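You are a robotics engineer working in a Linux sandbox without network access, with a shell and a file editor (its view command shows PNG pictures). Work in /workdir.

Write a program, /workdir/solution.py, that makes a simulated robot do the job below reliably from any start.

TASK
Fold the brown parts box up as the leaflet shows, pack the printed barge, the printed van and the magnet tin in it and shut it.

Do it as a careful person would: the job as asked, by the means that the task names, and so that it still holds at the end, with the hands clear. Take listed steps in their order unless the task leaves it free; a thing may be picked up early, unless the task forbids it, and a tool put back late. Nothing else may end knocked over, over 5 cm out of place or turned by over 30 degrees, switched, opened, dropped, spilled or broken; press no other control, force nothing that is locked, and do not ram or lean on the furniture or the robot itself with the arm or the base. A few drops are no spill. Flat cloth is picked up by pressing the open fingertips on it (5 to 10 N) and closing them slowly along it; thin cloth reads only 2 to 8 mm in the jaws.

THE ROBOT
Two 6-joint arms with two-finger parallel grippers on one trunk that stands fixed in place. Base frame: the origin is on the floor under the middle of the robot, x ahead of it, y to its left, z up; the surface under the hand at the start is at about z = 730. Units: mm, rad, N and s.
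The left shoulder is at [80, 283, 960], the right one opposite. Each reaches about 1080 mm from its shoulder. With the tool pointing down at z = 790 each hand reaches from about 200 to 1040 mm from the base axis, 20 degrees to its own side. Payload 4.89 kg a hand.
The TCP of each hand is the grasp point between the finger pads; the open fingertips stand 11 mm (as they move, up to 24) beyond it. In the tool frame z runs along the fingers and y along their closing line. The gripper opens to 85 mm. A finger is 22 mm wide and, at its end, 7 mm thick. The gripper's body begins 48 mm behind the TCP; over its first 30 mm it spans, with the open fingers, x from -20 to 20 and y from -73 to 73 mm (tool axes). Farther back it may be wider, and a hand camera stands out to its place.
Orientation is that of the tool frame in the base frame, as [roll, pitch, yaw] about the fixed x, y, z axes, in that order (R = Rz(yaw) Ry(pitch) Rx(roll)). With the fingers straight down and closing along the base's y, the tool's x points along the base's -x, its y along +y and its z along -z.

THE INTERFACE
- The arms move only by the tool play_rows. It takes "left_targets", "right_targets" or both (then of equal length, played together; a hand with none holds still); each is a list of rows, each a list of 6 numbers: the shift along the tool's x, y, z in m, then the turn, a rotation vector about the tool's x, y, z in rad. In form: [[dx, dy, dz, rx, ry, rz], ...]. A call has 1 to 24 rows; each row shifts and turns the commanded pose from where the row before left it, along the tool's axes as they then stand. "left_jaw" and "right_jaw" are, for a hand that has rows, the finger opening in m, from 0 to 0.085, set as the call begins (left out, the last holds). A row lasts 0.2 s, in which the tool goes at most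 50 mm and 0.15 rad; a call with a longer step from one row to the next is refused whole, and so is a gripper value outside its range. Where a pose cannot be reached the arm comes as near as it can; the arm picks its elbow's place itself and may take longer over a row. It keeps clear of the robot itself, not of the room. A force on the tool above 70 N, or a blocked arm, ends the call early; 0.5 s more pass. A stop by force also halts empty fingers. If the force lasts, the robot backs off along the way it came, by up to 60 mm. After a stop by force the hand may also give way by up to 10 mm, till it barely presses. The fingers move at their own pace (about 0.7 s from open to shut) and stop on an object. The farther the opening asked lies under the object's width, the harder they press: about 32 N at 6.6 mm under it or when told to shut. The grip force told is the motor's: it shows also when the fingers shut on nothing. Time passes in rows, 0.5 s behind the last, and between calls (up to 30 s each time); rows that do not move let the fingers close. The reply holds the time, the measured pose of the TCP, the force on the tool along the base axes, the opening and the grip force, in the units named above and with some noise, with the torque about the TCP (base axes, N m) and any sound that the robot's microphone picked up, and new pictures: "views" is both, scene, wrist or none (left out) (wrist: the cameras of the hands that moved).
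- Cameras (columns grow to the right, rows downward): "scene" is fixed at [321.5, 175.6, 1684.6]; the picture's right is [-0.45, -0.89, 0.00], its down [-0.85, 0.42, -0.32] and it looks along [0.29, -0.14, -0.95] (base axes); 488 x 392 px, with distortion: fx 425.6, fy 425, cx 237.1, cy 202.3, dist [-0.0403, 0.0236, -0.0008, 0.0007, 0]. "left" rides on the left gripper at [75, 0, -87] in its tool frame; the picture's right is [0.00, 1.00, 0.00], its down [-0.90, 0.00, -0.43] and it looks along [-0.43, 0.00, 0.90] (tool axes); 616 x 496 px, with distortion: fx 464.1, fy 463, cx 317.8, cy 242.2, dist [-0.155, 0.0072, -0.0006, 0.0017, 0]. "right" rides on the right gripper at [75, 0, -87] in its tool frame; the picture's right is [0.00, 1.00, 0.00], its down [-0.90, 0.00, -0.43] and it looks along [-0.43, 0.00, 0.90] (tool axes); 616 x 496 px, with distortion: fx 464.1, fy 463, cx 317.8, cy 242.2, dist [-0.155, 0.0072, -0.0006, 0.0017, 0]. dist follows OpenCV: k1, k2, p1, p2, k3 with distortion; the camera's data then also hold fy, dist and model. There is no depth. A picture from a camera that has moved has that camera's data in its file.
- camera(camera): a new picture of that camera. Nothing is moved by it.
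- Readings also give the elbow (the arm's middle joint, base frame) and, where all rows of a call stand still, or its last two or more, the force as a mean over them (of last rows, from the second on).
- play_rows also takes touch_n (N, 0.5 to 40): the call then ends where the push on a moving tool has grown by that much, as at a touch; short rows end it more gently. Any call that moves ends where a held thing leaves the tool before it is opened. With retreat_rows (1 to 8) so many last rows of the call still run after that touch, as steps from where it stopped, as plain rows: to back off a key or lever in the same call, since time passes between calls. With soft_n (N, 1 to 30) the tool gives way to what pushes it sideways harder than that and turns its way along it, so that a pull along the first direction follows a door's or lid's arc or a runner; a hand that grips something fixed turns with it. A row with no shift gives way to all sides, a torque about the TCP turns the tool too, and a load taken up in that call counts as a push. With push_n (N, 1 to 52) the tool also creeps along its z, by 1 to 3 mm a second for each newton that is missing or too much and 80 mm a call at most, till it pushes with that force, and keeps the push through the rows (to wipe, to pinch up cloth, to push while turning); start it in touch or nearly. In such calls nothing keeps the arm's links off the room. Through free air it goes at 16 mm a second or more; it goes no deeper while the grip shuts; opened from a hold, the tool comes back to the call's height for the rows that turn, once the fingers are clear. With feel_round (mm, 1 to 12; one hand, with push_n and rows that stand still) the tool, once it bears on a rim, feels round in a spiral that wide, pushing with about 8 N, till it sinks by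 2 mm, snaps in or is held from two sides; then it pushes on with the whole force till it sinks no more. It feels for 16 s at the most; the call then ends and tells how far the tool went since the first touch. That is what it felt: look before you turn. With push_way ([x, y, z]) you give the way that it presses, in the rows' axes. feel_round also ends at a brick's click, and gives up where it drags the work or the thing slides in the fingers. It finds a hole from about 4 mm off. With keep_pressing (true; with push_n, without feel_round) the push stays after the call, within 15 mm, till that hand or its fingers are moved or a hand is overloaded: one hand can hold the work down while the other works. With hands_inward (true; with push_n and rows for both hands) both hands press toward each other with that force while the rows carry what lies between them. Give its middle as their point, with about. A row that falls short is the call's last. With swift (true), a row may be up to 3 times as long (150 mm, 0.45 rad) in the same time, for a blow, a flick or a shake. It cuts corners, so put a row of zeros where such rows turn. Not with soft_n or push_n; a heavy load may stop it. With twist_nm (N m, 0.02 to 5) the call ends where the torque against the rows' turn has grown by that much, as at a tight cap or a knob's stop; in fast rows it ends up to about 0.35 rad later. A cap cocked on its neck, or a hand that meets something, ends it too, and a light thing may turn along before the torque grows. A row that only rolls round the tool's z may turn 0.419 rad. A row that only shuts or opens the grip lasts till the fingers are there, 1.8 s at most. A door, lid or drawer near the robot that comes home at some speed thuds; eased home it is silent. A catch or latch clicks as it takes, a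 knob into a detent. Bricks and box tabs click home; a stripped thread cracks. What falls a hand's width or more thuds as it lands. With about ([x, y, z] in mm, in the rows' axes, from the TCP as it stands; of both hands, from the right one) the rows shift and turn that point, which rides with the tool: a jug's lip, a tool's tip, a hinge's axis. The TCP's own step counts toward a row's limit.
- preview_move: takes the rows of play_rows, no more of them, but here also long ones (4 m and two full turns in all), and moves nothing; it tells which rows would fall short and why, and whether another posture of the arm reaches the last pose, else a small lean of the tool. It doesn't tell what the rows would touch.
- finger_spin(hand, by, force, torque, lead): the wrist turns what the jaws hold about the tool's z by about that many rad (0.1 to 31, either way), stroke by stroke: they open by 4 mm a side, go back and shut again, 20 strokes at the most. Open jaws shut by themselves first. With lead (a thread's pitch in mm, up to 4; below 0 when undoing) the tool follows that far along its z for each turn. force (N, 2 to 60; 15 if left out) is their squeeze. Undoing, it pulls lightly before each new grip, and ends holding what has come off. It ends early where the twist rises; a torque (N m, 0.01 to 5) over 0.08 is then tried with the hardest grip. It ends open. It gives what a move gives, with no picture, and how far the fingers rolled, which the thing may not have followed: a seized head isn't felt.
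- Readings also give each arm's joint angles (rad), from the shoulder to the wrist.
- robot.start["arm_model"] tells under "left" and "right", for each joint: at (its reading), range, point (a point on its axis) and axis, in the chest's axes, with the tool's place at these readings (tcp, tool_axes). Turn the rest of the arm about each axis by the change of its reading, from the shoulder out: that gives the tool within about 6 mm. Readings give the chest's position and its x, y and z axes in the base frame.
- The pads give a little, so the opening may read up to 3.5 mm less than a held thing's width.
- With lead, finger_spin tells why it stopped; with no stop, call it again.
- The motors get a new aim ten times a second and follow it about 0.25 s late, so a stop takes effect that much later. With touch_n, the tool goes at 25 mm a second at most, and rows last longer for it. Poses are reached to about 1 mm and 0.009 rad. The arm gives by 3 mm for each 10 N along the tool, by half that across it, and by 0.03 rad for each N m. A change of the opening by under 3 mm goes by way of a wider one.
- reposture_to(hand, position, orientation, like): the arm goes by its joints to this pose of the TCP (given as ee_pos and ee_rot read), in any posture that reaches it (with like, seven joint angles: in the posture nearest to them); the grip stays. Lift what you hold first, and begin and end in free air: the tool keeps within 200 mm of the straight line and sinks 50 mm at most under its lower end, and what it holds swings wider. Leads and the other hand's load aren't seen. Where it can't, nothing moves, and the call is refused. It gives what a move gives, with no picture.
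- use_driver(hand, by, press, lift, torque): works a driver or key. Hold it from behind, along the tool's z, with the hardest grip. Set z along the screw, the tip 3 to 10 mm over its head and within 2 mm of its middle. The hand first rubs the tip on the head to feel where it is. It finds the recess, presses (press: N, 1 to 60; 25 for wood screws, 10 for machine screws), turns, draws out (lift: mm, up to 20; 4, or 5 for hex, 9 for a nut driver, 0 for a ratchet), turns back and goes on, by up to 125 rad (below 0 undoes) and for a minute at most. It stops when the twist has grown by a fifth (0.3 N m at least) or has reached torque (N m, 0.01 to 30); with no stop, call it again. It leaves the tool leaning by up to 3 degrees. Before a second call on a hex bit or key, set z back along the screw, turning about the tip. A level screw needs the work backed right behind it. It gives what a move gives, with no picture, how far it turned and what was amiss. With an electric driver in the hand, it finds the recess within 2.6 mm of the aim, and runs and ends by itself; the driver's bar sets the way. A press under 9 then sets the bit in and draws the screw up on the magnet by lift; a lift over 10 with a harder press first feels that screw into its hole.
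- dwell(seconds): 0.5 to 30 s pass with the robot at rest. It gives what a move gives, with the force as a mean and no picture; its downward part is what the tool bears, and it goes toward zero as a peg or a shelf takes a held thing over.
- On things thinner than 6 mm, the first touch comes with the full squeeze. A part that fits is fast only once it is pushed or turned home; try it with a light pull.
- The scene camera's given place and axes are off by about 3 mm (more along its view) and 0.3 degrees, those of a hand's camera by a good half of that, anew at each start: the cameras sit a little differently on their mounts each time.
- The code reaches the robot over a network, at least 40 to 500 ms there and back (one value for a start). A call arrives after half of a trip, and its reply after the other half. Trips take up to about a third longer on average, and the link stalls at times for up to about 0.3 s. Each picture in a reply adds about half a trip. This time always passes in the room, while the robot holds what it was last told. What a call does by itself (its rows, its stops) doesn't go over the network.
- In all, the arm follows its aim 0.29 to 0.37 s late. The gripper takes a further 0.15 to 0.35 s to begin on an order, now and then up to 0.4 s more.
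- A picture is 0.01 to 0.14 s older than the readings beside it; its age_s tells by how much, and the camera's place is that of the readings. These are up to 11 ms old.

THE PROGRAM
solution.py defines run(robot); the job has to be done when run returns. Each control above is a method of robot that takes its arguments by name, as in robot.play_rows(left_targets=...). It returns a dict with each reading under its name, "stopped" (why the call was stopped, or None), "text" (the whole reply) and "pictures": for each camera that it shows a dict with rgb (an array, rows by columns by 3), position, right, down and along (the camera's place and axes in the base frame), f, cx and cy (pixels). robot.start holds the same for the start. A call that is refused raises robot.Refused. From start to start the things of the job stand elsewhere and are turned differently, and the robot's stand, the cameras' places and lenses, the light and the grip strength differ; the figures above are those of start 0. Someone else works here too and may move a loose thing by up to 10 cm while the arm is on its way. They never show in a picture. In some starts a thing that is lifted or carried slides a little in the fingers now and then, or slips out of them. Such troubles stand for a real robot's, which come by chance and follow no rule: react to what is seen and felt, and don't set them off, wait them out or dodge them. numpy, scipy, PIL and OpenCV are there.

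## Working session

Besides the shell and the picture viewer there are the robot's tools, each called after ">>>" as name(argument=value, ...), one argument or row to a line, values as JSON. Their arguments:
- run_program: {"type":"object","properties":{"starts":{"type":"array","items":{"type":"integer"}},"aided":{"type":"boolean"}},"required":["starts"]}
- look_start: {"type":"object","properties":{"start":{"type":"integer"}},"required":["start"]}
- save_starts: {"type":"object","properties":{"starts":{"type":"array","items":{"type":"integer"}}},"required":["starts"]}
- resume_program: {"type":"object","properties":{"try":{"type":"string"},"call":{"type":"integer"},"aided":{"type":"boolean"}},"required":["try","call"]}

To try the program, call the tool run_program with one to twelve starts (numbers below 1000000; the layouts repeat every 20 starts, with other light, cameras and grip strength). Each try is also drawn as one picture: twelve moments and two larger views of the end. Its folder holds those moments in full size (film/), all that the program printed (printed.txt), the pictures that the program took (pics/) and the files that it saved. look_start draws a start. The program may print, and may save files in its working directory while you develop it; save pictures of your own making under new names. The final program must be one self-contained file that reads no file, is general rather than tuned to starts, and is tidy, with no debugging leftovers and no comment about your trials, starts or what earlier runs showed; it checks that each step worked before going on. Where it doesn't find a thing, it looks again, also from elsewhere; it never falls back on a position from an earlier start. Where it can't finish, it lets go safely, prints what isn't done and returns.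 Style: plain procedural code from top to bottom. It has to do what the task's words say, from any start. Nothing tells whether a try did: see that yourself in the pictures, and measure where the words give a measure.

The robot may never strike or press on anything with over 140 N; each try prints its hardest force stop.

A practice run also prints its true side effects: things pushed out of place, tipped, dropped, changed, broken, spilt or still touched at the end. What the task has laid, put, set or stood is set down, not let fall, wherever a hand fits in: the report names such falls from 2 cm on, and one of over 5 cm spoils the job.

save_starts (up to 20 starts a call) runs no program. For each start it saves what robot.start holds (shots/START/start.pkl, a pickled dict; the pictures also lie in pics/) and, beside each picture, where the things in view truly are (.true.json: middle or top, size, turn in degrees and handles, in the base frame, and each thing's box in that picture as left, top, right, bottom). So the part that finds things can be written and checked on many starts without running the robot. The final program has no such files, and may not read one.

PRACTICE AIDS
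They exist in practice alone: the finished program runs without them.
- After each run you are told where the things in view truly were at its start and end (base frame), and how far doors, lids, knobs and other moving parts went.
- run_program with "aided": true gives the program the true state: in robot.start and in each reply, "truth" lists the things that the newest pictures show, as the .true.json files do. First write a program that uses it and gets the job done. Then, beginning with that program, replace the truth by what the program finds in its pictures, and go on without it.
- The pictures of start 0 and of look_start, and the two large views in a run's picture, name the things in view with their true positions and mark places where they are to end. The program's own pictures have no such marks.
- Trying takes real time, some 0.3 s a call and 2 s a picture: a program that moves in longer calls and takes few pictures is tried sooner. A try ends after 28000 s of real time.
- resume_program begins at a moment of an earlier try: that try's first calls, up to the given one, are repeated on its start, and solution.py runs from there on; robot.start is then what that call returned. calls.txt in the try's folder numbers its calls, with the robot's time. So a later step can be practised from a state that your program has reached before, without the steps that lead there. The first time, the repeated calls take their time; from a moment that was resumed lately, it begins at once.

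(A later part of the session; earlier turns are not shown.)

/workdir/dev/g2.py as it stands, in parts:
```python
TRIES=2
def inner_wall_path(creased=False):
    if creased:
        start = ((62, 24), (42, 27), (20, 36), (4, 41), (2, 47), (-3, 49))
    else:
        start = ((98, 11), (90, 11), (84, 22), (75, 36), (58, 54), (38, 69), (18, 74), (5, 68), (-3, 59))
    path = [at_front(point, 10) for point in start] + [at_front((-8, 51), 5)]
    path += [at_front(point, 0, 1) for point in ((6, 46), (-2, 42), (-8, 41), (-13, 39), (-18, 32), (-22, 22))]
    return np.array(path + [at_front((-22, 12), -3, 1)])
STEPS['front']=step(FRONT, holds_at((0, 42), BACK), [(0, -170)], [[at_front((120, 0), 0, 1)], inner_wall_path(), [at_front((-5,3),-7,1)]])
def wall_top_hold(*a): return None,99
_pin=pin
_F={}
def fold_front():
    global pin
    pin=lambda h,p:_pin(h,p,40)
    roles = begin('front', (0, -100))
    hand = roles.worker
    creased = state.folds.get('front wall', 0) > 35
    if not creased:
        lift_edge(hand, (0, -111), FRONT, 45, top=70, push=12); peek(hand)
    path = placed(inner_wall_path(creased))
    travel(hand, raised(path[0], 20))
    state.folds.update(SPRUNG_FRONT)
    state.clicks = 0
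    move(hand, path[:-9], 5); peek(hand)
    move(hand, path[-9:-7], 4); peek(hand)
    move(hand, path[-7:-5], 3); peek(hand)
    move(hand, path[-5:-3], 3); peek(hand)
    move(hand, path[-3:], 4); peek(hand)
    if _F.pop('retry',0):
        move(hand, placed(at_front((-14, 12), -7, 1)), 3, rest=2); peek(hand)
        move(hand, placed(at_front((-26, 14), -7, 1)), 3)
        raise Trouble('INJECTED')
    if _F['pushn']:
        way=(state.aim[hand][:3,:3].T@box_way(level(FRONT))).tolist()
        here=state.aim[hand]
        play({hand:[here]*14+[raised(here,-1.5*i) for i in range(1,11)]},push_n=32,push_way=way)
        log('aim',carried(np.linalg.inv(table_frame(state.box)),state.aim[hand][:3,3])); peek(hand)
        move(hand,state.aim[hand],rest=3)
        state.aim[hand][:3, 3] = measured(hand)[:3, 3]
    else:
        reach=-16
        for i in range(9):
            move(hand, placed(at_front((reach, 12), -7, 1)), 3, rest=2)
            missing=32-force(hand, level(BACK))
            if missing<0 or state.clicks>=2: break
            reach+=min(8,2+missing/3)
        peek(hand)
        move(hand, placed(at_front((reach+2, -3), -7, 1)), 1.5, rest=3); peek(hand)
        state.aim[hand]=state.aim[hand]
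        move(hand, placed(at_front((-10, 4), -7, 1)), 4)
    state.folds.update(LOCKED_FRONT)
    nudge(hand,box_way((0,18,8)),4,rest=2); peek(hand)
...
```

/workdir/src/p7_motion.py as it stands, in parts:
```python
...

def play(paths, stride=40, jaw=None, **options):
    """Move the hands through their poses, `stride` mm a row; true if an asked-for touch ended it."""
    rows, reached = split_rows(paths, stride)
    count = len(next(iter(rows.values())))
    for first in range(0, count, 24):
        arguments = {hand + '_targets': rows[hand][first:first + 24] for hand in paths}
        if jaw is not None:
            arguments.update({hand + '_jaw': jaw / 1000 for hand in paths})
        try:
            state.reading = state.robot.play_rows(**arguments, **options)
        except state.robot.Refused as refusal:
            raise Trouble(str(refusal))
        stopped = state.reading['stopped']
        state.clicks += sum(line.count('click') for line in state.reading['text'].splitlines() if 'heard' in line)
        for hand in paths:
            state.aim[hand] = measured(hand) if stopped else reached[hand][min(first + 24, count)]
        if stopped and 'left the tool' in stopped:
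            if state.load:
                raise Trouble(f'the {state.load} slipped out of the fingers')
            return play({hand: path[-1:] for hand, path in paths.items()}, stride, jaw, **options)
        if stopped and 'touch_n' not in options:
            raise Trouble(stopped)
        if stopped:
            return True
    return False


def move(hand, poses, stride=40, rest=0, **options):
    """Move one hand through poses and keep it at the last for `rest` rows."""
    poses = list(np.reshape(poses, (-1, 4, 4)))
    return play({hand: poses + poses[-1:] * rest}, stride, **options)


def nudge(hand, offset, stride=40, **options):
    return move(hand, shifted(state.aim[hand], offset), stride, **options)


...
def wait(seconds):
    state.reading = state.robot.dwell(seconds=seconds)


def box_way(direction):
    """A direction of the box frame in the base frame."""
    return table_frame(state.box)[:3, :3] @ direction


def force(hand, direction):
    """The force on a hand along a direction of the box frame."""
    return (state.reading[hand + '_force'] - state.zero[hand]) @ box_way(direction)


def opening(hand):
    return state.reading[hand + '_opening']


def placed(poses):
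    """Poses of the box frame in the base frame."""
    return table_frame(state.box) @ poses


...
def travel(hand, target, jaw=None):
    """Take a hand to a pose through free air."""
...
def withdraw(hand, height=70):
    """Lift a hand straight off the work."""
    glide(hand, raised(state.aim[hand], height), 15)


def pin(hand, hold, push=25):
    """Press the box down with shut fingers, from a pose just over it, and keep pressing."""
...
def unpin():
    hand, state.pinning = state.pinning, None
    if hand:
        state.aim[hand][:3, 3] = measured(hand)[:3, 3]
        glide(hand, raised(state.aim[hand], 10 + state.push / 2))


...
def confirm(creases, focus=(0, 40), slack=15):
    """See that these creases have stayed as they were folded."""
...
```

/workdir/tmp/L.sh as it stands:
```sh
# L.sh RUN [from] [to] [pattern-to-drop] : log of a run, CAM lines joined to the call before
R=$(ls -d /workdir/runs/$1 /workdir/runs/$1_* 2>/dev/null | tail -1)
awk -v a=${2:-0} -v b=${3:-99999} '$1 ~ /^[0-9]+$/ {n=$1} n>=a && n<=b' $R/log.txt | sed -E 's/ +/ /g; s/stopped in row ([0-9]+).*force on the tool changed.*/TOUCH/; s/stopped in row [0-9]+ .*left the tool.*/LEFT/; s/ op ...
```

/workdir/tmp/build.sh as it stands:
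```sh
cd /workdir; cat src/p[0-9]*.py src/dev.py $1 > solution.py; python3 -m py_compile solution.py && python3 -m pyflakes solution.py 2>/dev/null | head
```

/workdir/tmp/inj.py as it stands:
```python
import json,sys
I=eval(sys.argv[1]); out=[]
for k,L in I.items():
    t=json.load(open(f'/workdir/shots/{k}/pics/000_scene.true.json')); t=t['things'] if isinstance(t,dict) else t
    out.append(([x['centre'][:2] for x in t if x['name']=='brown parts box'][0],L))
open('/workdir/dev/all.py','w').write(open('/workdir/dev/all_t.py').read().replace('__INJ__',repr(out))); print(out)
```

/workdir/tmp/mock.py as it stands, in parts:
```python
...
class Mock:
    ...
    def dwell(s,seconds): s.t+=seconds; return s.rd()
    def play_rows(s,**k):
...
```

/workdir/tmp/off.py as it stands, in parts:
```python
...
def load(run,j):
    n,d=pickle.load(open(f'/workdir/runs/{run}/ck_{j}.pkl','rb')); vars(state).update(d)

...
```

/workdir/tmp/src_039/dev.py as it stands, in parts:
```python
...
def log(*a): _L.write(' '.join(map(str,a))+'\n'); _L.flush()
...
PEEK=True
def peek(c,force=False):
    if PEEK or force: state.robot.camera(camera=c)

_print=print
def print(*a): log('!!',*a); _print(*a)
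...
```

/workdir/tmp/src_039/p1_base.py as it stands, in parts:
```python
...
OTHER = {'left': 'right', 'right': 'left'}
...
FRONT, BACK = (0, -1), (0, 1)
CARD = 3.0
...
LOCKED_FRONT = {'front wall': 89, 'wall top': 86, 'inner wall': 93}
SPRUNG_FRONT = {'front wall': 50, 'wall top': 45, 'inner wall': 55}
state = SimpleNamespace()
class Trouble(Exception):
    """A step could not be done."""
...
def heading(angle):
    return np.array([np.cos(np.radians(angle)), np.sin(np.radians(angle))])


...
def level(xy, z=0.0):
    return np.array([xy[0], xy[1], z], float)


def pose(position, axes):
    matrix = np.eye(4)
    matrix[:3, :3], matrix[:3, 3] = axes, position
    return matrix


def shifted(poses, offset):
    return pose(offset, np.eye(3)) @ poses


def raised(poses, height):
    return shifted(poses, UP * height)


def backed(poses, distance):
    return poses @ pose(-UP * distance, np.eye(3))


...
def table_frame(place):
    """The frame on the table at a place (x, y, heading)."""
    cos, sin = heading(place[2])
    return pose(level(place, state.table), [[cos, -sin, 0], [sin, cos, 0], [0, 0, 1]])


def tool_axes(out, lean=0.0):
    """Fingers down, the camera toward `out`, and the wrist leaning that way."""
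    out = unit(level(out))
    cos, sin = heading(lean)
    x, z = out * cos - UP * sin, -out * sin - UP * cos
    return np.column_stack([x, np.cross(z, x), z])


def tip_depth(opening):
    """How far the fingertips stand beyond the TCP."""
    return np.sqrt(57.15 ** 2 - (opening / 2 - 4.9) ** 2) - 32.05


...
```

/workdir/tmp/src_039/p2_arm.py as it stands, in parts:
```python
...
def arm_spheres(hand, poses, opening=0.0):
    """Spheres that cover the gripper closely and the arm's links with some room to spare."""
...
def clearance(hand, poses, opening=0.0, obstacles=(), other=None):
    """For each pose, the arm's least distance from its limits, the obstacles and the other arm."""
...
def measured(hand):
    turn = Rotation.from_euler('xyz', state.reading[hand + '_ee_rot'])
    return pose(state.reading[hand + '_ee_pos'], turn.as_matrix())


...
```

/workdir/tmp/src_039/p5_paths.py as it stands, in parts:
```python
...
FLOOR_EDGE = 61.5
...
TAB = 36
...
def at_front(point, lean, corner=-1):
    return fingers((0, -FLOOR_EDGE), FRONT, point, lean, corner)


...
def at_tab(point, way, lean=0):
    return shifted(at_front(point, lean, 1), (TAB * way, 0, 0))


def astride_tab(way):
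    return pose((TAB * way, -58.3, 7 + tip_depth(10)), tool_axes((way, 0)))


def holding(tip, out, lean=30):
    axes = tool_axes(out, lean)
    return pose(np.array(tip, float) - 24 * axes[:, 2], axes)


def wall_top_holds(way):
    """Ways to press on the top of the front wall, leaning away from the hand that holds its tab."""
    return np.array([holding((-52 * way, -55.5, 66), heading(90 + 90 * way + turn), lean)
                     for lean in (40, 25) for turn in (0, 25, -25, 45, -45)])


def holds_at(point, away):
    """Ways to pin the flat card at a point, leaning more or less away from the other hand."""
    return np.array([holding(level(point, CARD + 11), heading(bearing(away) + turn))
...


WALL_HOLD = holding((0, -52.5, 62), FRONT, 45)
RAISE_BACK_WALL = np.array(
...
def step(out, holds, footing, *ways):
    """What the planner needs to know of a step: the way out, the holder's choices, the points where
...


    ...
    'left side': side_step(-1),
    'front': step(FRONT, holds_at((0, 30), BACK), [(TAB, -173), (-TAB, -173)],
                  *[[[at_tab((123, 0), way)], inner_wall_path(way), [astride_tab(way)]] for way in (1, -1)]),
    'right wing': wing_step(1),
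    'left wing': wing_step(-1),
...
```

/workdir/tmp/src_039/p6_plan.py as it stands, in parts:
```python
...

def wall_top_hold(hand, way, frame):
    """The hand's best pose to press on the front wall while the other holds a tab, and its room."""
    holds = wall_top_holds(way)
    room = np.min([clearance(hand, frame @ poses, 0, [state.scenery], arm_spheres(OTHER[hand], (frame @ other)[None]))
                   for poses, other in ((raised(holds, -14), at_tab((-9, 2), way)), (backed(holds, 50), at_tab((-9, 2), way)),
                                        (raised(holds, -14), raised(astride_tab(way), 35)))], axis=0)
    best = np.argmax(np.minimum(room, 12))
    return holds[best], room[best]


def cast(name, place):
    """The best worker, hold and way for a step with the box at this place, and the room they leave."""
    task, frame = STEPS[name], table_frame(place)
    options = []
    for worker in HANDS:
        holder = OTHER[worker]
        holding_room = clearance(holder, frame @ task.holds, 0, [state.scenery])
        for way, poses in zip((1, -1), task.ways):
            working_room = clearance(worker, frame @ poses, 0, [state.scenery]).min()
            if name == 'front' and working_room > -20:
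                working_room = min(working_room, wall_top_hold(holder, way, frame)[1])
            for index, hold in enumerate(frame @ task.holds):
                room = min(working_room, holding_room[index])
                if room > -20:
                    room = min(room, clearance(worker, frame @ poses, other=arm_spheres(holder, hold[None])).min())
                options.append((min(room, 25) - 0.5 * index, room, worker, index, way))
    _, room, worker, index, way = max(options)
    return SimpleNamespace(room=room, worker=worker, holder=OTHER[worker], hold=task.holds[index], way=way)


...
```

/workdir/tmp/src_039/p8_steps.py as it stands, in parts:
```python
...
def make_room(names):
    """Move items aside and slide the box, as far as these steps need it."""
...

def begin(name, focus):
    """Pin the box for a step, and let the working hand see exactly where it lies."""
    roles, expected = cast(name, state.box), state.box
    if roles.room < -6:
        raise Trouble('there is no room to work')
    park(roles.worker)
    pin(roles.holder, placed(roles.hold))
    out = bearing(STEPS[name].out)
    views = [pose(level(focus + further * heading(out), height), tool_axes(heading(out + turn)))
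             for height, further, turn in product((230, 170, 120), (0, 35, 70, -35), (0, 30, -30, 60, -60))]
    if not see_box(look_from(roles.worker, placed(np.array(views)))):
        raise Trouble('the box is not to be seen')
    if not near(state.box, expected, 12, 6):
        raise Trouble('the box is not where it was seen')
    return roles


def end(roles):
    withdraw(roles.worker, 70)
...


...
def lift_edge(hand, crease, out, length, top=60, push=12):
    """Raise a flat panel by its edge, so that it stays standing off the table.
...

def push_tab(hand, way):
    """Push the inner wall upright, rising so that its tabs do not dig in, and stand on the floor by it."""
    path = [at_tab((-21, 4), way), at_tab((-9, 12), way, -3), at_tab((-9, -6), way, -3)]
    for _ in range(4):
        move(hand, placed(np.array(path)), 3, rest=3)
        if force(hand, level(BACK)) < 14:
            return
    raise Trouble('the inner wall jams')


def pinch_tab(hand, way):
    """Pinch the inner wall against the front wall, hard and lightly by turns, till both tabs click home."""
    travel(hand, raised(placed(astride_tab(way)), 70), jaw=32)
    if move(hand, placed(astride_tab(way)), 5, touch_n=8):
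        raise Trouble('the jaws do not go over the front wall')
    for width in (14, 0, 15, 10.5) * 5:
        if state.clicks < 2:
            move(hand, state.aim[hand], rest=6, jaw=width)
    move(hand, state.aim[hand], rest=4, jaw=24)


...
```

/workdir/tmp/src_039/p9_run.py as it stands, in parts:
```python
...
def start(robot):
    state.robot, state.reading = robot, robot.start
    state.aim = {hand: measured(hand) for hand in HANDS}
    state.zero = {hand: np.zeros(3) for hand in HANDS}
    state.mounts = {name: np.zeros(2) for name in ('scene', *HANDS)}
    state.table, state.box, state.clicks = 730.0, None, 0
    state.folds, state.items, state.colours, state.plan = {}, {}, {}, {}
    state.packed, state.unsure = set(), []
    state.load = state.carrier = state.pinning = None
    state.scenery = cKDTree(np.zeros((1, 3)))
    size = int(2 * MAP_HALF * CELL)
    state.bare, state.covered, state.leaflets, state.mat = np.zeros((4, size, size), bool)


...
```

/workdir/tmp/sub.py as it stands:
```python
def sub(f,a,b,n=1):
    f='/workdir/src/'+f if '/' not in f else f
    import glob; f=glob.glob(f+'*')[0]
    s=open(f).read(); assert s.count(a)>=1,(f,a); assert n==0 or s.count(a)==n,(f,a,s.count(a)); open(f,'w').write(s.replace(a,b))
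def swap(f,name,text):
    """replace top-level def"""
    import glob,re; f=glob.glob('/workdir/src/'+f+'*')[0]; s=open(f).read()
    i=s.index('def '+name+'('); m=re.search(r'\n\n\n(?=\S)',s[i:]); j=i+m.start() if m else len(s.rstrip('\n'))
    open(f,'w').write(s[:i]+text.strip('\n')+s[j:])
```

```bash
cd /workdir; grep -n "def uz" -A12 dev/*.py | head -40; cat dev/all_t.py; cat tmp/t1.py; cat tmp/off.py
```

```text
dev/lib0.py:157:def uz(u,z,lam,w,sgn=1):
dev/lib0.py-158-    # outer pad's tip corner at (u,z)
dev/lib0.py-159-    c=np.array([u,z])+E(180-lam)*w/2+E(90-lam)*tipz(w)
dev/lib0.py-160-    return W([0,-61.5-c[0],1.5+c[1]]),jawR(lam,sgn)
dev/lib0.py-161-def cor(u,z,lam,side):
dev/lib0.py-162-    # closed fingers, narrow side: inner (-1) or outer (+1) tip corner at (u,z) from the front crease
dev/lib0.py-163-    R=leanR([0,-1,0],lam)
dev/lib0.py-164-    return W([0,-61.5-u,1.5+z])-R@[10*side,0,23],R
dev/lib0.py-165-def arcpt(al,wt,iw,s):
dev/lib0.py-166-    T=45*E(al)+6.7*E(al+wt); return T+s*E(al+wt+iw)-2.5*E(al+wt+iw+90)
dev/lib0.py-167-
dev/lib0.py-168-def lidpose(al,be,d=15):
dev/lib0.py-169-    ph=al+be; lam=max(0,min(np.interp(ph,[25,60],[10,20]),172-ph)); l=np.radians(lam)
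TRIES=4
_C={}
def _inject(name,nth,caller=None):
    f=globals()[name]
    def g(*a,**k):
        import sys
        fr=sys._getframe(1)
        while fr.f_code.co_name=='g': fr=fr.f_back
        if caller in(None,fr.f_code.co_name):
            key=(name,nth,caller); _C[key]=_C.get(key,0)+1
            if _C[key]==nth: raise Trouble('INJECTED '+str(key))
        return f(*a,**k)
    globals()[name]=g
INJ=__INJ__
def run(robot):
    t=robot.start.get('truth'); t=t.get('things',t) if isinstance(t,dict) else t
    c=[x['centre'] for x in t or [] if x['name']=='brown parts box']
    for xy,L in INJ:
        if c and np.hypot(c[0][0]-xy[0],c[0][1]-xy[1])<3:
            for i in L: _inject(*i)
    go(robot)
exec(open('/workdir/tmp/off.py').read())
src=open('/workdir/dev/g2.py').read().split('_pin=pin')[0]
for y in (40,44,48):
  for lean in (-7,-3):
    exec(src.replace('(0, 40), BACK','(0, %d), BACK'%y).replace('(-22, 12), -7','(-22, 12), %d'%lean))
    out=[]
    for r in (38,30,28,31,37,25,26,4,21,33,32):
        load('039_start%d'%r,'j2'); out.append(round(cast('front',state.box).room))
    print(y,lean,out)
import sys,glob,pickle,json,time,numpy as np,cv2
np.set_printoptions(suppress=True,precision=1,linewidth=200)
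exec(''.join(open(f).read() for f in sorted(glob.glob('/workdir/src/p[0-9]*.py'))))
def start(k):
    s=pickle.load(open(f'/workdir/shots/{k}/start.pkl','rb'))
    state.reading=s; state.table=730.; state.box=None; state.folds={}
    pic=dict(s['pictures']['scene'])
    pic['arms']=[(c,r+4) for h in HANDS for C,R,_ in [spheres_now(h)] for c,r in zip(C[0],R)]
    t=json.load(open(f'/workdir/shots/{k}/pics/000_scene.true.json')); t=t['things'] if isinstance(t,dict) else t
    return pic,{x['name']:x for x in t}
def show(view):
    g=view.light-(view.tint[...,0]-view.tint[...,1])/3
    im=np.clip(np.exp(np.dstack([g-view.tint[...,1],g,g+view.tint[...,0]]))-4,0,255).astype(np.uint8)
    im[~view.seen]//=3
    return im
def mont(ims,cols,f='/workdir/tmp/a.png'):
    while len(ims)%cols: ims.append(ims[0]*0)
    cv2.imwrite(f,np.vstack([np.hstack(ims[i:i+cols]) for i in range(0,len(ims),cols)]))
def setup(k):
    pic,T=start(k); pic['name']='scene'
    b=max([fit_box(pic,p,{}) for p in search_box(pic,(550,0),550)],key=lambda x:x.agreement)
    tr=T['brown parts box']; off=np.array(tr['centre'][:2])-b.place[:2]
    pic['position']=np.array(pic['position'])+level(off); state.box=b.place+level(off); state.colours={'scene':b.colour}
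    for n in ('bare','covered','leaflets','mat'): setattr(state,n,np.zeros((640,640),bool))
    add_to_map(pic); finish_map()
    return pic,T
NAMES={'van':'printed van','tin':'magnet tin','barge':'printed barge'}

from PIL import Image
def loadpic(run,name,jaw=0):
    j=json.load(open(f'/workdir/runs/{run}/pics/{name}.json')); j['rgb']=np.array(Image.open(f'/workdir/runs/{run}/pics/{name}.png').convert('RGB'))
    j['name']=cam=name.split('_')[1]; j['position']=np.array(j['position'],float); j['arms']=[]
    if cam!='scene':
        M=np.array([[0,1,0],[-0.9,0,-0.43],[-0.43,0,0.9]]); A=np.array([j['right'],j['down'],j['along']])
        U,_,V=np.linalg.svd(A.T@M); Rm=U@V
        P=pose(j['position']-Rm@(75,0,-87),Rm); C,R,_=arm_spheres(cam,P[None],jaw); j['arms']=[(c,r+4) for c,r in zip(C[0],R)]
    return j
def load(run,j):
    n,d=pickle.load(open(f'/workdir/runs/{run}/ck_{j}.pkl','rb')); vars(state).update(d)

import re
AB={'rs':'right side','ls':'left side','rfe':'right front ear','rbe':'right back ear','lfe':'left front ear','lbe':'left back ear','fw':'front wall','wt':'wall top','iw':'inner wall','bw':'back wall','l':'lid','lf':'flap','rlw':'right wing','llw':'left wing'}
def shots(run):
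    """every picture of a run in which the box was fitted, with truth"""
    L=open(f'/workdir/runs/{run}/log.txt').read().split('\n')
    pics=[p.split('/')[-1][:-4] for p in sorted(glob.glob(f'/workdir/runs/{run}/pics/*.png')) if '/000_' not in p]
    out=[];k=-1;T={};job=0;fits=[];jaw={}
    for l in L:
        m=re.match(r'\d+ \d+s \S+ (l|r) .*op([\d.]+)',l)
        if m: jaw[m.group(1)]=float(m.group(2))
        if 'CHECKPOINT' in l: job+=1
        if ' CAM ' in l:
            k+=1; fits=[]; who=l.split()[3] if len(l.split())>3 else ''; call=int(l.split()[0])
            T.update({AB[w.split('=')[0]]:float(w.split('=')[1]) for w in l.split() if '=' in w})
        if l.startswith('   fit'):
            fits.append((float(l.split()[1]),np.array(l[l.find('[')+1:l.find(']')].split(),float)))
        if l.startswith('   SEE') and 'True' in l and 'err' in l and job>0:
            e=np.r_[np.array(l[l.find('[')+1:l.find(']')].split(),float),float(l.split()[-1])]
            p=max(fits,key=lambda f:f[0])[1]
            cam=pics[k].split('_')[1]
            out.append(SimpleNamespace(run=run,pic=pics[k],call=call,job=job,who=who,folds=dict(T),true=p-e,err=e,agree=max(f[0] for f in fits),jaw=jaw.get(cam[0],0),cam=cam))
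    return out
def picture_of(s):
    load(s.run,'j0'); p=loadpic(s.run,s.pic,s.jaw)
    p['position']=p['position']+state.mounts[p['name']]@[p['right'],p['down']]
    return p
def overlay(p,place,folds,half=270):
    view=top_view(p,carried(table_frame(place),(0,50,0)),half,1.0); S=silhouette(view,place,folds); col=colours(view,S)
    ev=card_evidence(view,col); im=show(view); e=np.dstack([np.uint8(127+120*ev)]*3)
    cs,_=cv2.findContours(np.uint8(S),cv2.RETR_LIST,cv2.CHAIN_APPROX_NONE)
    cv2.drawContours(e,cs,-1,(0,0,255),1)
    return im,e
```

```bash
cd /workdir; for s in 21 25 26 28 30 37; do echo "=== $s"; n=$(grep -n "CHECKPOINT j2" runs/040_start$s/log.txt | sed 's/.*call //'); DROP='(l|r)(be|fe|s)=[0-9-]+ ?' sh tmp/L.sh 040_start$s $((n+10)) 999 | grep -E "fold_front|heard" | grep "fw=" | head -13 | cut -c1-120; done
```

```text
=== 21
123 fold_front r [ 0.3 -91.7 99. ] F[ 0.5 -1.8 1.3] | fw=52 iw=48 wt=14
125 fold_front r [ 0.1 -31.9 78.9] F[ 0.2 -2.2 3.1] | fw=91 iw=70 wt=18
127 fold_front r [ 0.5 -27.1 67.2] F[0.9 0.7 5.4] | fw=90 iw=94 wt=25
129 fold_front r [ 0.3 -23.6 36.4] F[0.9 3. 1.4] | fw=89 iw=128 wt=21
131 fold_front r [ 0.5 -25.6 32.8] F[-1.1 9.1 -6. ] | fw=91 iw=137 wt=18
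133 fold_front r [ 0.8 -30.4 32.7] F[ 1.3 12.5 -6.4] | bw=2 fw=91 iw=134 wt=29
135 fold_front r [ 0.7 -36. 33.4] F[ 0.8 13.1 -6.9] | bw=4 fw=91 iw=128 wt=44
137 fold_front r [ 0.7 -40.2 33.5] F[ 1.1 21. -6.7] | bw=4 fw=91 iw=125 wt=52
139 fold_front r [ 0.9 -43.9 32.3] F[ -0. 27.2 -11.9] | bw=3 fw=91 iw=124 wt=55
141 fold_front r [ 0.7 -45.6 32.2] F[ 0.8 29.4 -13.7] | bw=3 fw=91 iw=124 wt=55
143 fold_front r [ 1.1 -47. 32. ] F[ 0.3 35. -14.2] | bw=3 fw=91 iw=124 wt=56
145 fold_front r [ 1.1 -48.4 29.7] F[ 1.2 27.9 -7.3] | bw=3 fw=91 iw=123 wt=56
147 fold_front r [ 0.9 -48.7 27.3] F[-0.8 22.2 1.9] | bw=2 fw=91 iw=122 wt=57
=== 25
120 fold_front r [ -0.8 -91.2 99.3] F[ 0.6 -2.3 1.6] | fw=53 iw=43 wt=16
122 fold_front r [ -0.3 -32.9 79.1] F[ 0.1 -1.8 3.5] | fw=91 iw=69 wt=19
124 fold_front r [ -0.7 -26.1 67.5] F[0.4 0.1 6.2] | fw=91 iw=72 wt=46
126 fold_front r [ 0.8 -24.7 36.5] F[1.1 1.9 2.5] | fw=88 iw=92 wt=65
128 fold_front r [ 0.8 -28.2 34.5] F[-0.7 2.6 0.1] | fw=89 iw=101 wt=64
130 fold_front r [ 0.2 -34.3 33.7] F[0.7 2.8 0.5] | fw=90 iw=110 wt=64
132 fold_front r [ -0.2 -38.1 33.3] F[ 0.9 8.5 -0.9] | fw=90 iw=116 wt=64
134 fold_front r [ 0.3 -40.1 33.6] F[-0.3 22.2 0.6] | fw=90 iw=117 wt=63
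136 fold_front r [ 0.1 -43.1 34. ] F[ 0.1 28. -1.8] | fw=90 iw=118 wt=62
138 fold_front r [ 0.5 -44.8 34.4] F[-0.4 32.5 -2.7] | fw=90 iw=118 wt=61
140 fold_front r [ 0.6 -46.5 34.3] F[-0.5 34.5 -3. ] | fw=90 iw=119 wt=61
142 fold_front r [ 0.5 -46.9 33.9] F[ 1.3 32.8 1.7] | fw=90 iw=119 wt=61
144 fold_front r [ 0.1 -46.5 33.2] F[ 1.9 26.4 12.2] | fw=90 iw=118 wt=62
=== 26
122 fold_front r [ -0.1 -91.8 99. ] F[ 2.6 -2.5 0.7] | fw=55 iw=47 wt=12
124 fold_front r [ 1. -31.2 78.3] F[ 0.2 -1.4 3.5] | fw=91 iw=72 wt=17
126 fold_front r [ 1.4 -26.4 67.5] F[ 1. -0.9 4.4] | fw=91 iw=97 wt=19
128 fold_front r [ 1. -24.2 36.4] F[0.3 2.4 1.6] | fw=88 iw=130 wt=15
130 fold_front r [ 0.6 -25.8 32.7] F[ 3.1 9.4 -5.7] | fw=90 iw=137 wt=13
132 fold_front r [ 0.3 -30.2 32. ] F[ 2.2 13.2 -6.3] | bw=2 fw=91 iw=137 wt=20
134 fold_front r [ 0.2 -35.9 33.9] F[ 1.9 15.6 -6.2] | bw=4 fw=91 iw=132 wt=34
136 fold_front r [ -0.1 -41.2 33.5] F[ 1.5 16. -5.1] | bw=4 fw=91 iw=128 wt=46
138 fold_front r [ 0. -44.6 32.4] F[ 1.6 26.1 -7.4] | bw=4 fw=91 iw=125 wt=52
140 fold_front r [ -0. -47. 32.3] F[ 0.9 29.9 -8.8] | bw=3 fw=91 iw=125 wt=53
142 fold_front r [ -0.2 -49.5 31.5] F[ 1. 31.7 -10.6] | bw=3 fw=91 iw=124 wt=55
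144 fold_front r [ -0.2 -50.5 31.4] F[ 0.1 33.9 -12.1] | bw=3 fw=91 iw=124 wt=55
146 fold_front r [ 0.1 -51.8 28.8] F[-0.6 27.4 -4.9] | bw=3 fw=91 iw=123 wt=56
=== 28
124 fold_front r [ -0.5 -91.3 100.1] F[-1.2 -2.6 2.8] | fw=54 iw=39 wt=18
126 fold_front r [ -0.3 -31.3 79.5] F[ 1.3 -1.6 2.8] | fw=91 iw=42 wt=43
128 fold_front r [ 0.3 -27.2 67.8] F[-0.6 -0.6 5.7] | fw=91 iw=39 wt=73
130 fold_front r [ -0.2 -23.8 37.4] F[0.6 2.1 2.9] | fw=90 iw=54 wt=98
132 fold_front r [ -0.4 -24.8 35.6] F[-1.1 9.6 0.4] | fw=89 iw=61 wt=97
134 fold_front r [ -0.6 -27.1 36. ] F[ 1.5 20.4 0.3] | fw=89 iw=64 wt=95
136 fold_front r [ 0. -31.7 38.6] F[ 0.3 20. 4.3] | fw=88 iw=77 wt=86
138 fold_front r [ 0.2 -35.7 38.9] F[ 1. 22.9 4.6] | fw=89 iw=92 wt=77
140 fold_front r [ 0.1 -41. 38.9] F[-0.6 19.5 5.6] | fw=90 iw=108 wt=70
142 fold_front r [ -0.3 -43.4 38.6] F[ 1.2 28.6 3.2] | fw=90 iw=108 wt=73
144 fold_front r [ -0.3 -44.7 38.5] F[ 1.2 31.8 1.6] | fw=90 iw=106 wt=74
146 fold_front r [ -0.3 -46.6 38.5] F[ 0.9 35.1 0.4] | fw=90 iw=105 wt=75
148 fold_front r [ -0.3 -47.2 38.1] F[-0.5 31.2 10.9] | fw=90 iw=102 wt=78
=== 30
116 fold_front r [ -0.6 -90.2 99. ] F[ 0.3 -1.7 -0.4] | fw=58 iw=52 wt=9
118 fold_front r [ 0.6 -31.1 78.2] F[-0.6 -2.6 5.1] | fw=91 iw=75 wt=14
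120 fold_front r [ 0.3 -26.2 65.7] F[ 0.4 -0.2 4.3] | fw=91 iw=102 wt=13
122 fold_front r [ -0.7 -24.7 35.2] F[-0.4 -0.2 0.2] | fw=50 iw=61
124 fold_front r [ -0.7 -27.4 34.1] F[ 0.2 -0.1 0.6] | fw=50 iw=61
126 fold_front r [ 0.2 -33.2 33.5] F[-0.1 -0.2 0.2] | fw=50 iw=61
128 fold_front r [ -0.8 -39.4 33.4] F[0.5 0.2 0. ] | fw=50 iw=61
130 fold_front r [ -0.6 -45.6 34.2] F[-0.6 0.2 -0.5] | fw=50 iw=61
132 fold_front r [ -0.5 -52.2 34. ] F[ 0.4 -0.3 1.2] | fw=50 iw=61
134 fold_front r [ -1. -58.1 34. ] F[-0.5 -0.8 0. ] | fw=48 iw=61
136 fold_front r [ -0.7 -63.7 33.7] F[0.6 2. 0.6] | fw=33 iw=60
138 fold_front r [ -0.8 -69.7 34. ] F[-0.7 1.6 1.3] | fw=24 iw=60
140 fold_front r [ -0.9 -76. 33.9] F[-0.4 1.3 0.6] | fw=19 iw=60
=== 37
134 fold_front r [ -0.1 -91.2 99.4] F[ 0.3 -2.8 0.7] | fw=50 iw=48 wt=15
136 fold_front r [ 0. -30.6 79. ] F[1.6 0.6 2.9] | fw=90 iw=72 wt=16
138 fold_front r [ 0.3 -26.5 67. ] F[0.2 0.8 5.1] | fw=90 iw=101 wt=19
140 fold_front r [ -0.1 -24.5 35.6] F[0.2 3.2 1.3] | fw=90 iw=136 wt=16
142 fold_front r [ -0.2 -25.1 32.9] F[-1.3 10.5 -5.5] | fw=91 iw=138 wt=19
144 fold_front r [ -0.4 -30.2 32.5] F[-1.1 14.2 -8.3] | bw=2 fw=91 iw=133 wt=32
146 fold_front r [ 0. -36.8 32.5] F[ 0.7 12. -8.2] | bw=3 fw=91 iw=126 wt=50
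148 fold_front r [ -0.1 -40.4 32.6] F[ 1.4 22.3 -10.1] | bw=3 fw=91 iw=123 wt=56
150 fold_front r [ -0.2 -43.7 32.4] F[ 1.2 30. -13.6] | bw=3 fw=91 iw=123 wt=56
152 fold_front r [ 0.2 -44.8 32.2] F[ 0.8 32.1 -13.1] | bw=3 fw=91 iw=123 wt=56
154 fold_front r [ 0. -46.4 32.1] F[ 1.1 33.7 -13.3] | bw=3 fw=91 iw=123 wt=56
156 fold_front r [ 0.1 -47.5 29.3] F[ 0.2 26.8 -6. ] | bw=3 fw=91 iw=122 wt=57
158 fold_front r [ 0.1 -47.9 27.6] F[-0.9 24.7 1.5] | bw=2 fw=91 iw=122 wt=58
```

```bash
cd /workdir; cat > tmp/ed1.py <<'EOF'
exec(open('/workdir/tmp/sub.py').read())
swap('p5','inner_wall_path','''
def inner_wall_path():
    """Carry the front wall up by its inner wall, then roll that over the ears and down inside."""
    carry = (((98, 11), 10), ((90, 11), 10), ((84, 22), 10), ((75, 36), 10), ((58, 54), 10), ((38, 69), 10),
             ((17, 76), 8), ((-7, 73), 4), ((-27, 62), 0), ((-35, 54), 0))
    roll = ((-17, 47), (-17, 40), (-20, 34), (-23, 27), (-24, 18), (-25, 11))
    return np.array([at_front(point, lean) for point, lean in carry] + [at_front(point, 0, 1) for point in roll])
''')
swap('p5','at_tab','''
def at_inner_wall(point):
    return at_front(point, -7, 1)
''')
swap('p5','astride_tab','''
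def astride_tab(way, point=(1.5, 6), lean=0, width=10):
    """Jaws across the front wall at a tab, the outer fingertip at a point (outward, upward) from its crease."""
    tilt = Rotation.from_euler('x', lean, degrees=True).as_matrix()
    tip = np.array([TAB * way, -FLOOR_EDGE - point[0], CARD / 2 + point[1]])
    return pose(tip + tilt @ (0, width / 2, tip_depth(width)), tilt @ tool_axes((way, 0)))
''')
sub('p5',"holding((-52 * way, -55.5, 66), heading(90 + 90 * way + turn), lean)\n                     for lean in (40, 25)","holding((-60 * way, -55.5, 68), heading(90 + 90 * way + turn), lean)\n                     for lean in (40, 50)")
sub('p5',"WALL_HOLD = holding(","""GATHER_FRONT = (((44, 20), 45, 80), ((1, 20), 45, 80), ((1, 20), 45, 65), ((1, 21), 43, 52), ((1, 22), 30, 42),
                ((1, 22), 15, 34), ((1, 19), 3, 27), ((1, 12), 0, 20), ((1.5, 6), 0, 16))
WALL_HOLD = holding(""")
sub('p5',"""    'front': step(FRONT, holds_at((0, 30), BACK), [(TAB, -173), (-TAB, -173)],
                  *[[[at_tab((123, 0), way)], inner_wall_path(way), [astride_tab(way)]] for way in (1, -1)]),
""","""    'front': step(FRONT, holds_at((0, 42), BACK), [(0, -171)], *[
        [[at_front((100, 0), 0)], inner_wall_path(), [at_inner_wall((-25, 11))], [astride_tab(way)]]
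        for way in (1, -1)]),
    'half-raised front': step(FRONT, holds_at((0, 42), BACK), [], *[
        [[backed(astride_tab(way, *GATHER_FRONT[0]), 50)], [astride_tab(way, *place) for place in GATHER_FRONT]]
        for way in (1, -1)]),
""")
swap('p6','wall_top_hold','''
def wall_top_hold(hand, way, frame):
    """The hand's best pose to press on the front wall while the other holds its inner wall, and its room."""
    holds = wall_top_holds(way)
    room = np.min([clearance(hand, frame @ poses, 0, [state.scenery], arm_spheres(OTHER[hand], (frame @ other)[None]))
                   for poses in (raised(holds, -14), backed(holds, 50))
                   for other in (at_inner_wall((-9, 2)), raised(astride_tab(way), 35))], axis=0)
    best = np.argmax(np.minimum(room, 12))
    return holds[best], room[best]
''')
sub('p6',"if name == 'front' and","if 'front' in name and")
sub('p7',"""        try:
            state.reading = state.robot.play_rows(**arguments, **options)
""","""        try:
            take_note(state.robot.play_rows(**arguments, **options))
""")
sub('p7',"""        state.clicks += sum(line.count('click') for line in state.reading['text'].splitlines() if 'heard' in line)
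""","")
sub('p7',"def play(paths","""def take_note(reply):
    \"\"\"Keep a reply's readings, and count the clicks that were heard.\"\"\"
    state.reading = reply
    state.clicks += sum(line.count('click') for line in reply['text'].splitlines() if 'heard' in line)


def play(paths""")
sub('p7',"state.reading = state.robot.dwell(seconds=seconds)","take_note(state.robot.dwell(seconds=seconds))")
sub('p8',"def begin(name, focus):","def begin(name, focus, push=25):")
sub('p8',"pin(roles.holder, placed(roles.hold))","pin(roles.holder, placed(roles.hold), push)")
swap('p8','push_tab','''
def roll_front(hand):
    """Fold the flat front over the ears, push its inner wall hard against them, and drag that down.

    The fingers end standing on the floor, where they keep the inner wall from springing back.
    """
    lift_edge(hand, (0, -111), FRONT, 45, top=70)
    path = placed(inner_wall_path())
    travel(hand, raised(path[0], 20))
    state.folds.update(SPRUNG_FRONT)
    move(hand, path[:-6], 7); peek(hand)
    move(hand, path[-6:], 4); peek(hand)
    reach = -19
    while state.clicks < 2:
        move(hand, placed(at_inner_wall((reach, 11))), 3, rest=3); peek(hand)
        push = force(hand, level(BACK))
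        if push > 30:
            break
        reach += min(6, (40 - push) / 4)
        if reach > 26 or reach > 0 and push < 3:
            raise Trouble('the inner wall does not bear on the fingers')
    for point in ((reach, 1), (reach, -6), (reach - 5, -6)):
        if state.clicks < 2:
            move(hand, placed(at_inner_wall(point)), 2, rest=3); peek(hand)


def gather_front(hand, way):
    """Close the jaws on a front that is creased and half up: one finger raises it, the other folds it in."""
    first = placed(astride_tab(way, *GATHER_FRONT[0]))
    travel(hand, backed(first, 50), jaw=GATHER_FRONT[0][2])
    for point, lean, width in GATHER_FRONT:
        if move(hand, placed(astride_tab(way, point, lean, width)), 5, rest=2, jaw=width, touch_n=30):
            raise Trouble('the front wall jams')
        peek(hand)
    move(hand, placed(astride_tab(way)), rest=8, jaw=0); peek(hand)


def leave_inner_wall(hand):
    """Ease the fingers off the floor and away from the inner wall, so that its tabs pass over their slots."""
    here = measured(hand)
    move(hand, [raised(here, 2), shifted(here, box_way((0, 4, 3)))], 1, rest=2); peek(hand)
    nudge(hand, box_way((0, 10, 4)), 3)
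    withdraw(hand, 70)
''')
swap('p8','pinch_tab','''
def pinch_tabs(hand):
    """Pinch the inner wall against the front wall, lightly and hard by turns, till both tabs click home."""
    for width in (14, 0, 15, 10.5) * 5:
        if state.clicks < 2:
            move(hand, state.aim[hand], rest=6, jaw=width); peek(hand)
    move(hand, state.aim[hand], rest=4, jaw=24)
''')
swap('p8','fold_front','''
def fold_front():
    """Fold the front wall up and its inner wall over, and work the tabs home."""
    standing = state.folds.get('front wall', 0)
    if standing > 82:
        state.folds.update(LOCKED_FRONT)
        return
    creased = standing > 35
    if creased:
        make_room(['half-raised front'])
    roles = begin('half-raised front' if creased else 'front', (0, -100), 45)
    hand, way, state.clicks = roles.worker, roles.way, 0
    if creased:
        gather_front(hand, way)
    else:
        roll_front(hand)
    state.folds.update(LOCKED_FRONT)
    if state.clicks < 2:
        unpin()
        withdraw(roles.holder, 50); peek(hand)
        pin(roles.holder, placed(wall_top_hold(roles.holder, way, table_frame(state.box))[0]), 45)
        wait(2); peek(hand)
    if not creased:
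        leave_inner_wall(hand)
        if state.clicks < 2:
            travel(hand, raised(placed(astride_tab(way)), 70), jaw=36)
            if move(hand, placed(astride_tab(way)), 5, touch_n=8):
                raise Trouble('the jaws do not go over the front wall')
    if opening(hand) > 4:
        pinch_tabs(hand)
    end(roles)
    confirm(['front wall'], (0, 10), slack=7)
''')
sub('p9',"state.table, state.box, state.clicks = 730.0, None, 0","state.table, state.box, state.clicks, state.push = 730.0, None, 0, 0")
sub('/workdir/src/dev.py',"    if PEEK or force: state.robot.camera(camera=c)","""    if PEEK or force:
        r=state.robot.camera(camera=c); n=sum(l.count('click') for l in r['text'].splitlines() if 'heard' in l); state.clicks+=n
        if n: log('   CLICK',n)""")
EOF
python3 tmp/ed1.py
cat > tmp/t1.py <<'EOF'
exec(open('/workdir/tmp/off.py').read())
for name in ('front','half-raised front'):
    out=[]
    for r in (38,30,28,31,37,25,26,4,21,33,32,39):
        try: load('039_start%d'%r,'j2')
        except Exception: continue
        c=cast(name,state.box); F=table_frame(state.box)
        out.append((r,round(c.room),round(wall_top_hold(c.holder,c.way,F)[1])))
    print(name,out)
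EOF
python3 tmp/t1.py
```

```text
front [(38, -2, 6), (30, -2, 5), (28, -2, 9), (31, -4, 9), (37, -2, 9), (25, -3, 9), (26, -2, 9), (4, -2, 9), (21, -2, 9), (33, -4, 7), (32, -2, 9)]
half-raised front [(38, 6, 6), (30, 4, 4), (28, 9, 9), (31, 9, 9), (37, 9, 9), (25, 9, 9), (26, 9, 9), (4, 9, 9), (21, 9, 9), (33, 8, 8), (32, 9, 9)]
```

```bash
cd /workdir; python3 - <<'EOF'
exec(open('/workdir/tmp/sub.py').read())
sub('p5',"[at_inner_wall((-25, 11))]","[at_inner_wall((-19, 11))]")
sub('p5',"holds_at((0, 42), BACK)","holds_at((0, 44), BACK)",2)
EOF
python3 tmp/t1.py; cat tmp/mock.sh
```

```text
front [(38, 6, 6), (30, 5, 5), (28, 6, 9), (31, 4, 9), (37, 6, 9), (25, 4, 9), (26, 6, 9), (4, 6, 9), (21, 6, 9), (33, 4, 7), (32, 6, 9)]
half-raised front [(38, 6, 6), (30, 4, 4), (28, 9, 9), (31, 9, 9), (37, 9, 9), (25, 9, 9), (26, 9, 9), (4, 9, 9), (21, 9, 9), (33, 8, 8), (32, 9, 9)]
cd /workdir; (OMP_NUM_THREADS=1 python3 tmp/mock.py "${1:-range(0,20,2)}" > tmp/m0.txt 2>&1 & OMP_NUM_THREADS=1 python3 tmp/mock.py "${2:-range(1,20,2)}" > tmp/m1.txt 2>&1; wait); cat tmp/m0.txt tmp/m1.txt | grep -v "^{" | sort -n | cut -c1-420
```

```bash
cd /workdir; sed -i 's/^    go(robot)$/    go(robot,None,0,LAST)/' dev/all_t.py; sed -i '1s/.*/TRIES=3; LAST=99/' dev/all_t.py; python3 tmp/inj.py "{k:[('at_inner_wall',1,'roll_front')] for k in (1,2,4,13)}"; sed -i 's/LAST=99/LAST=3/' dev/all.py; sh tmp/build.sh dev/all.py
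```

```text
[([558.0, -9.0], [('at_inner_wall', 1, 'roll_front')]), ([553.0, -80.0], [('at_inner_wall', 1, 'roll_front')]), ([579.0, -155.0], [('at_inner_wall', 1, 'roll_front')]), ([403.0, 25.0], [('at_inner_wall', 1, 'roll_front')])]
```

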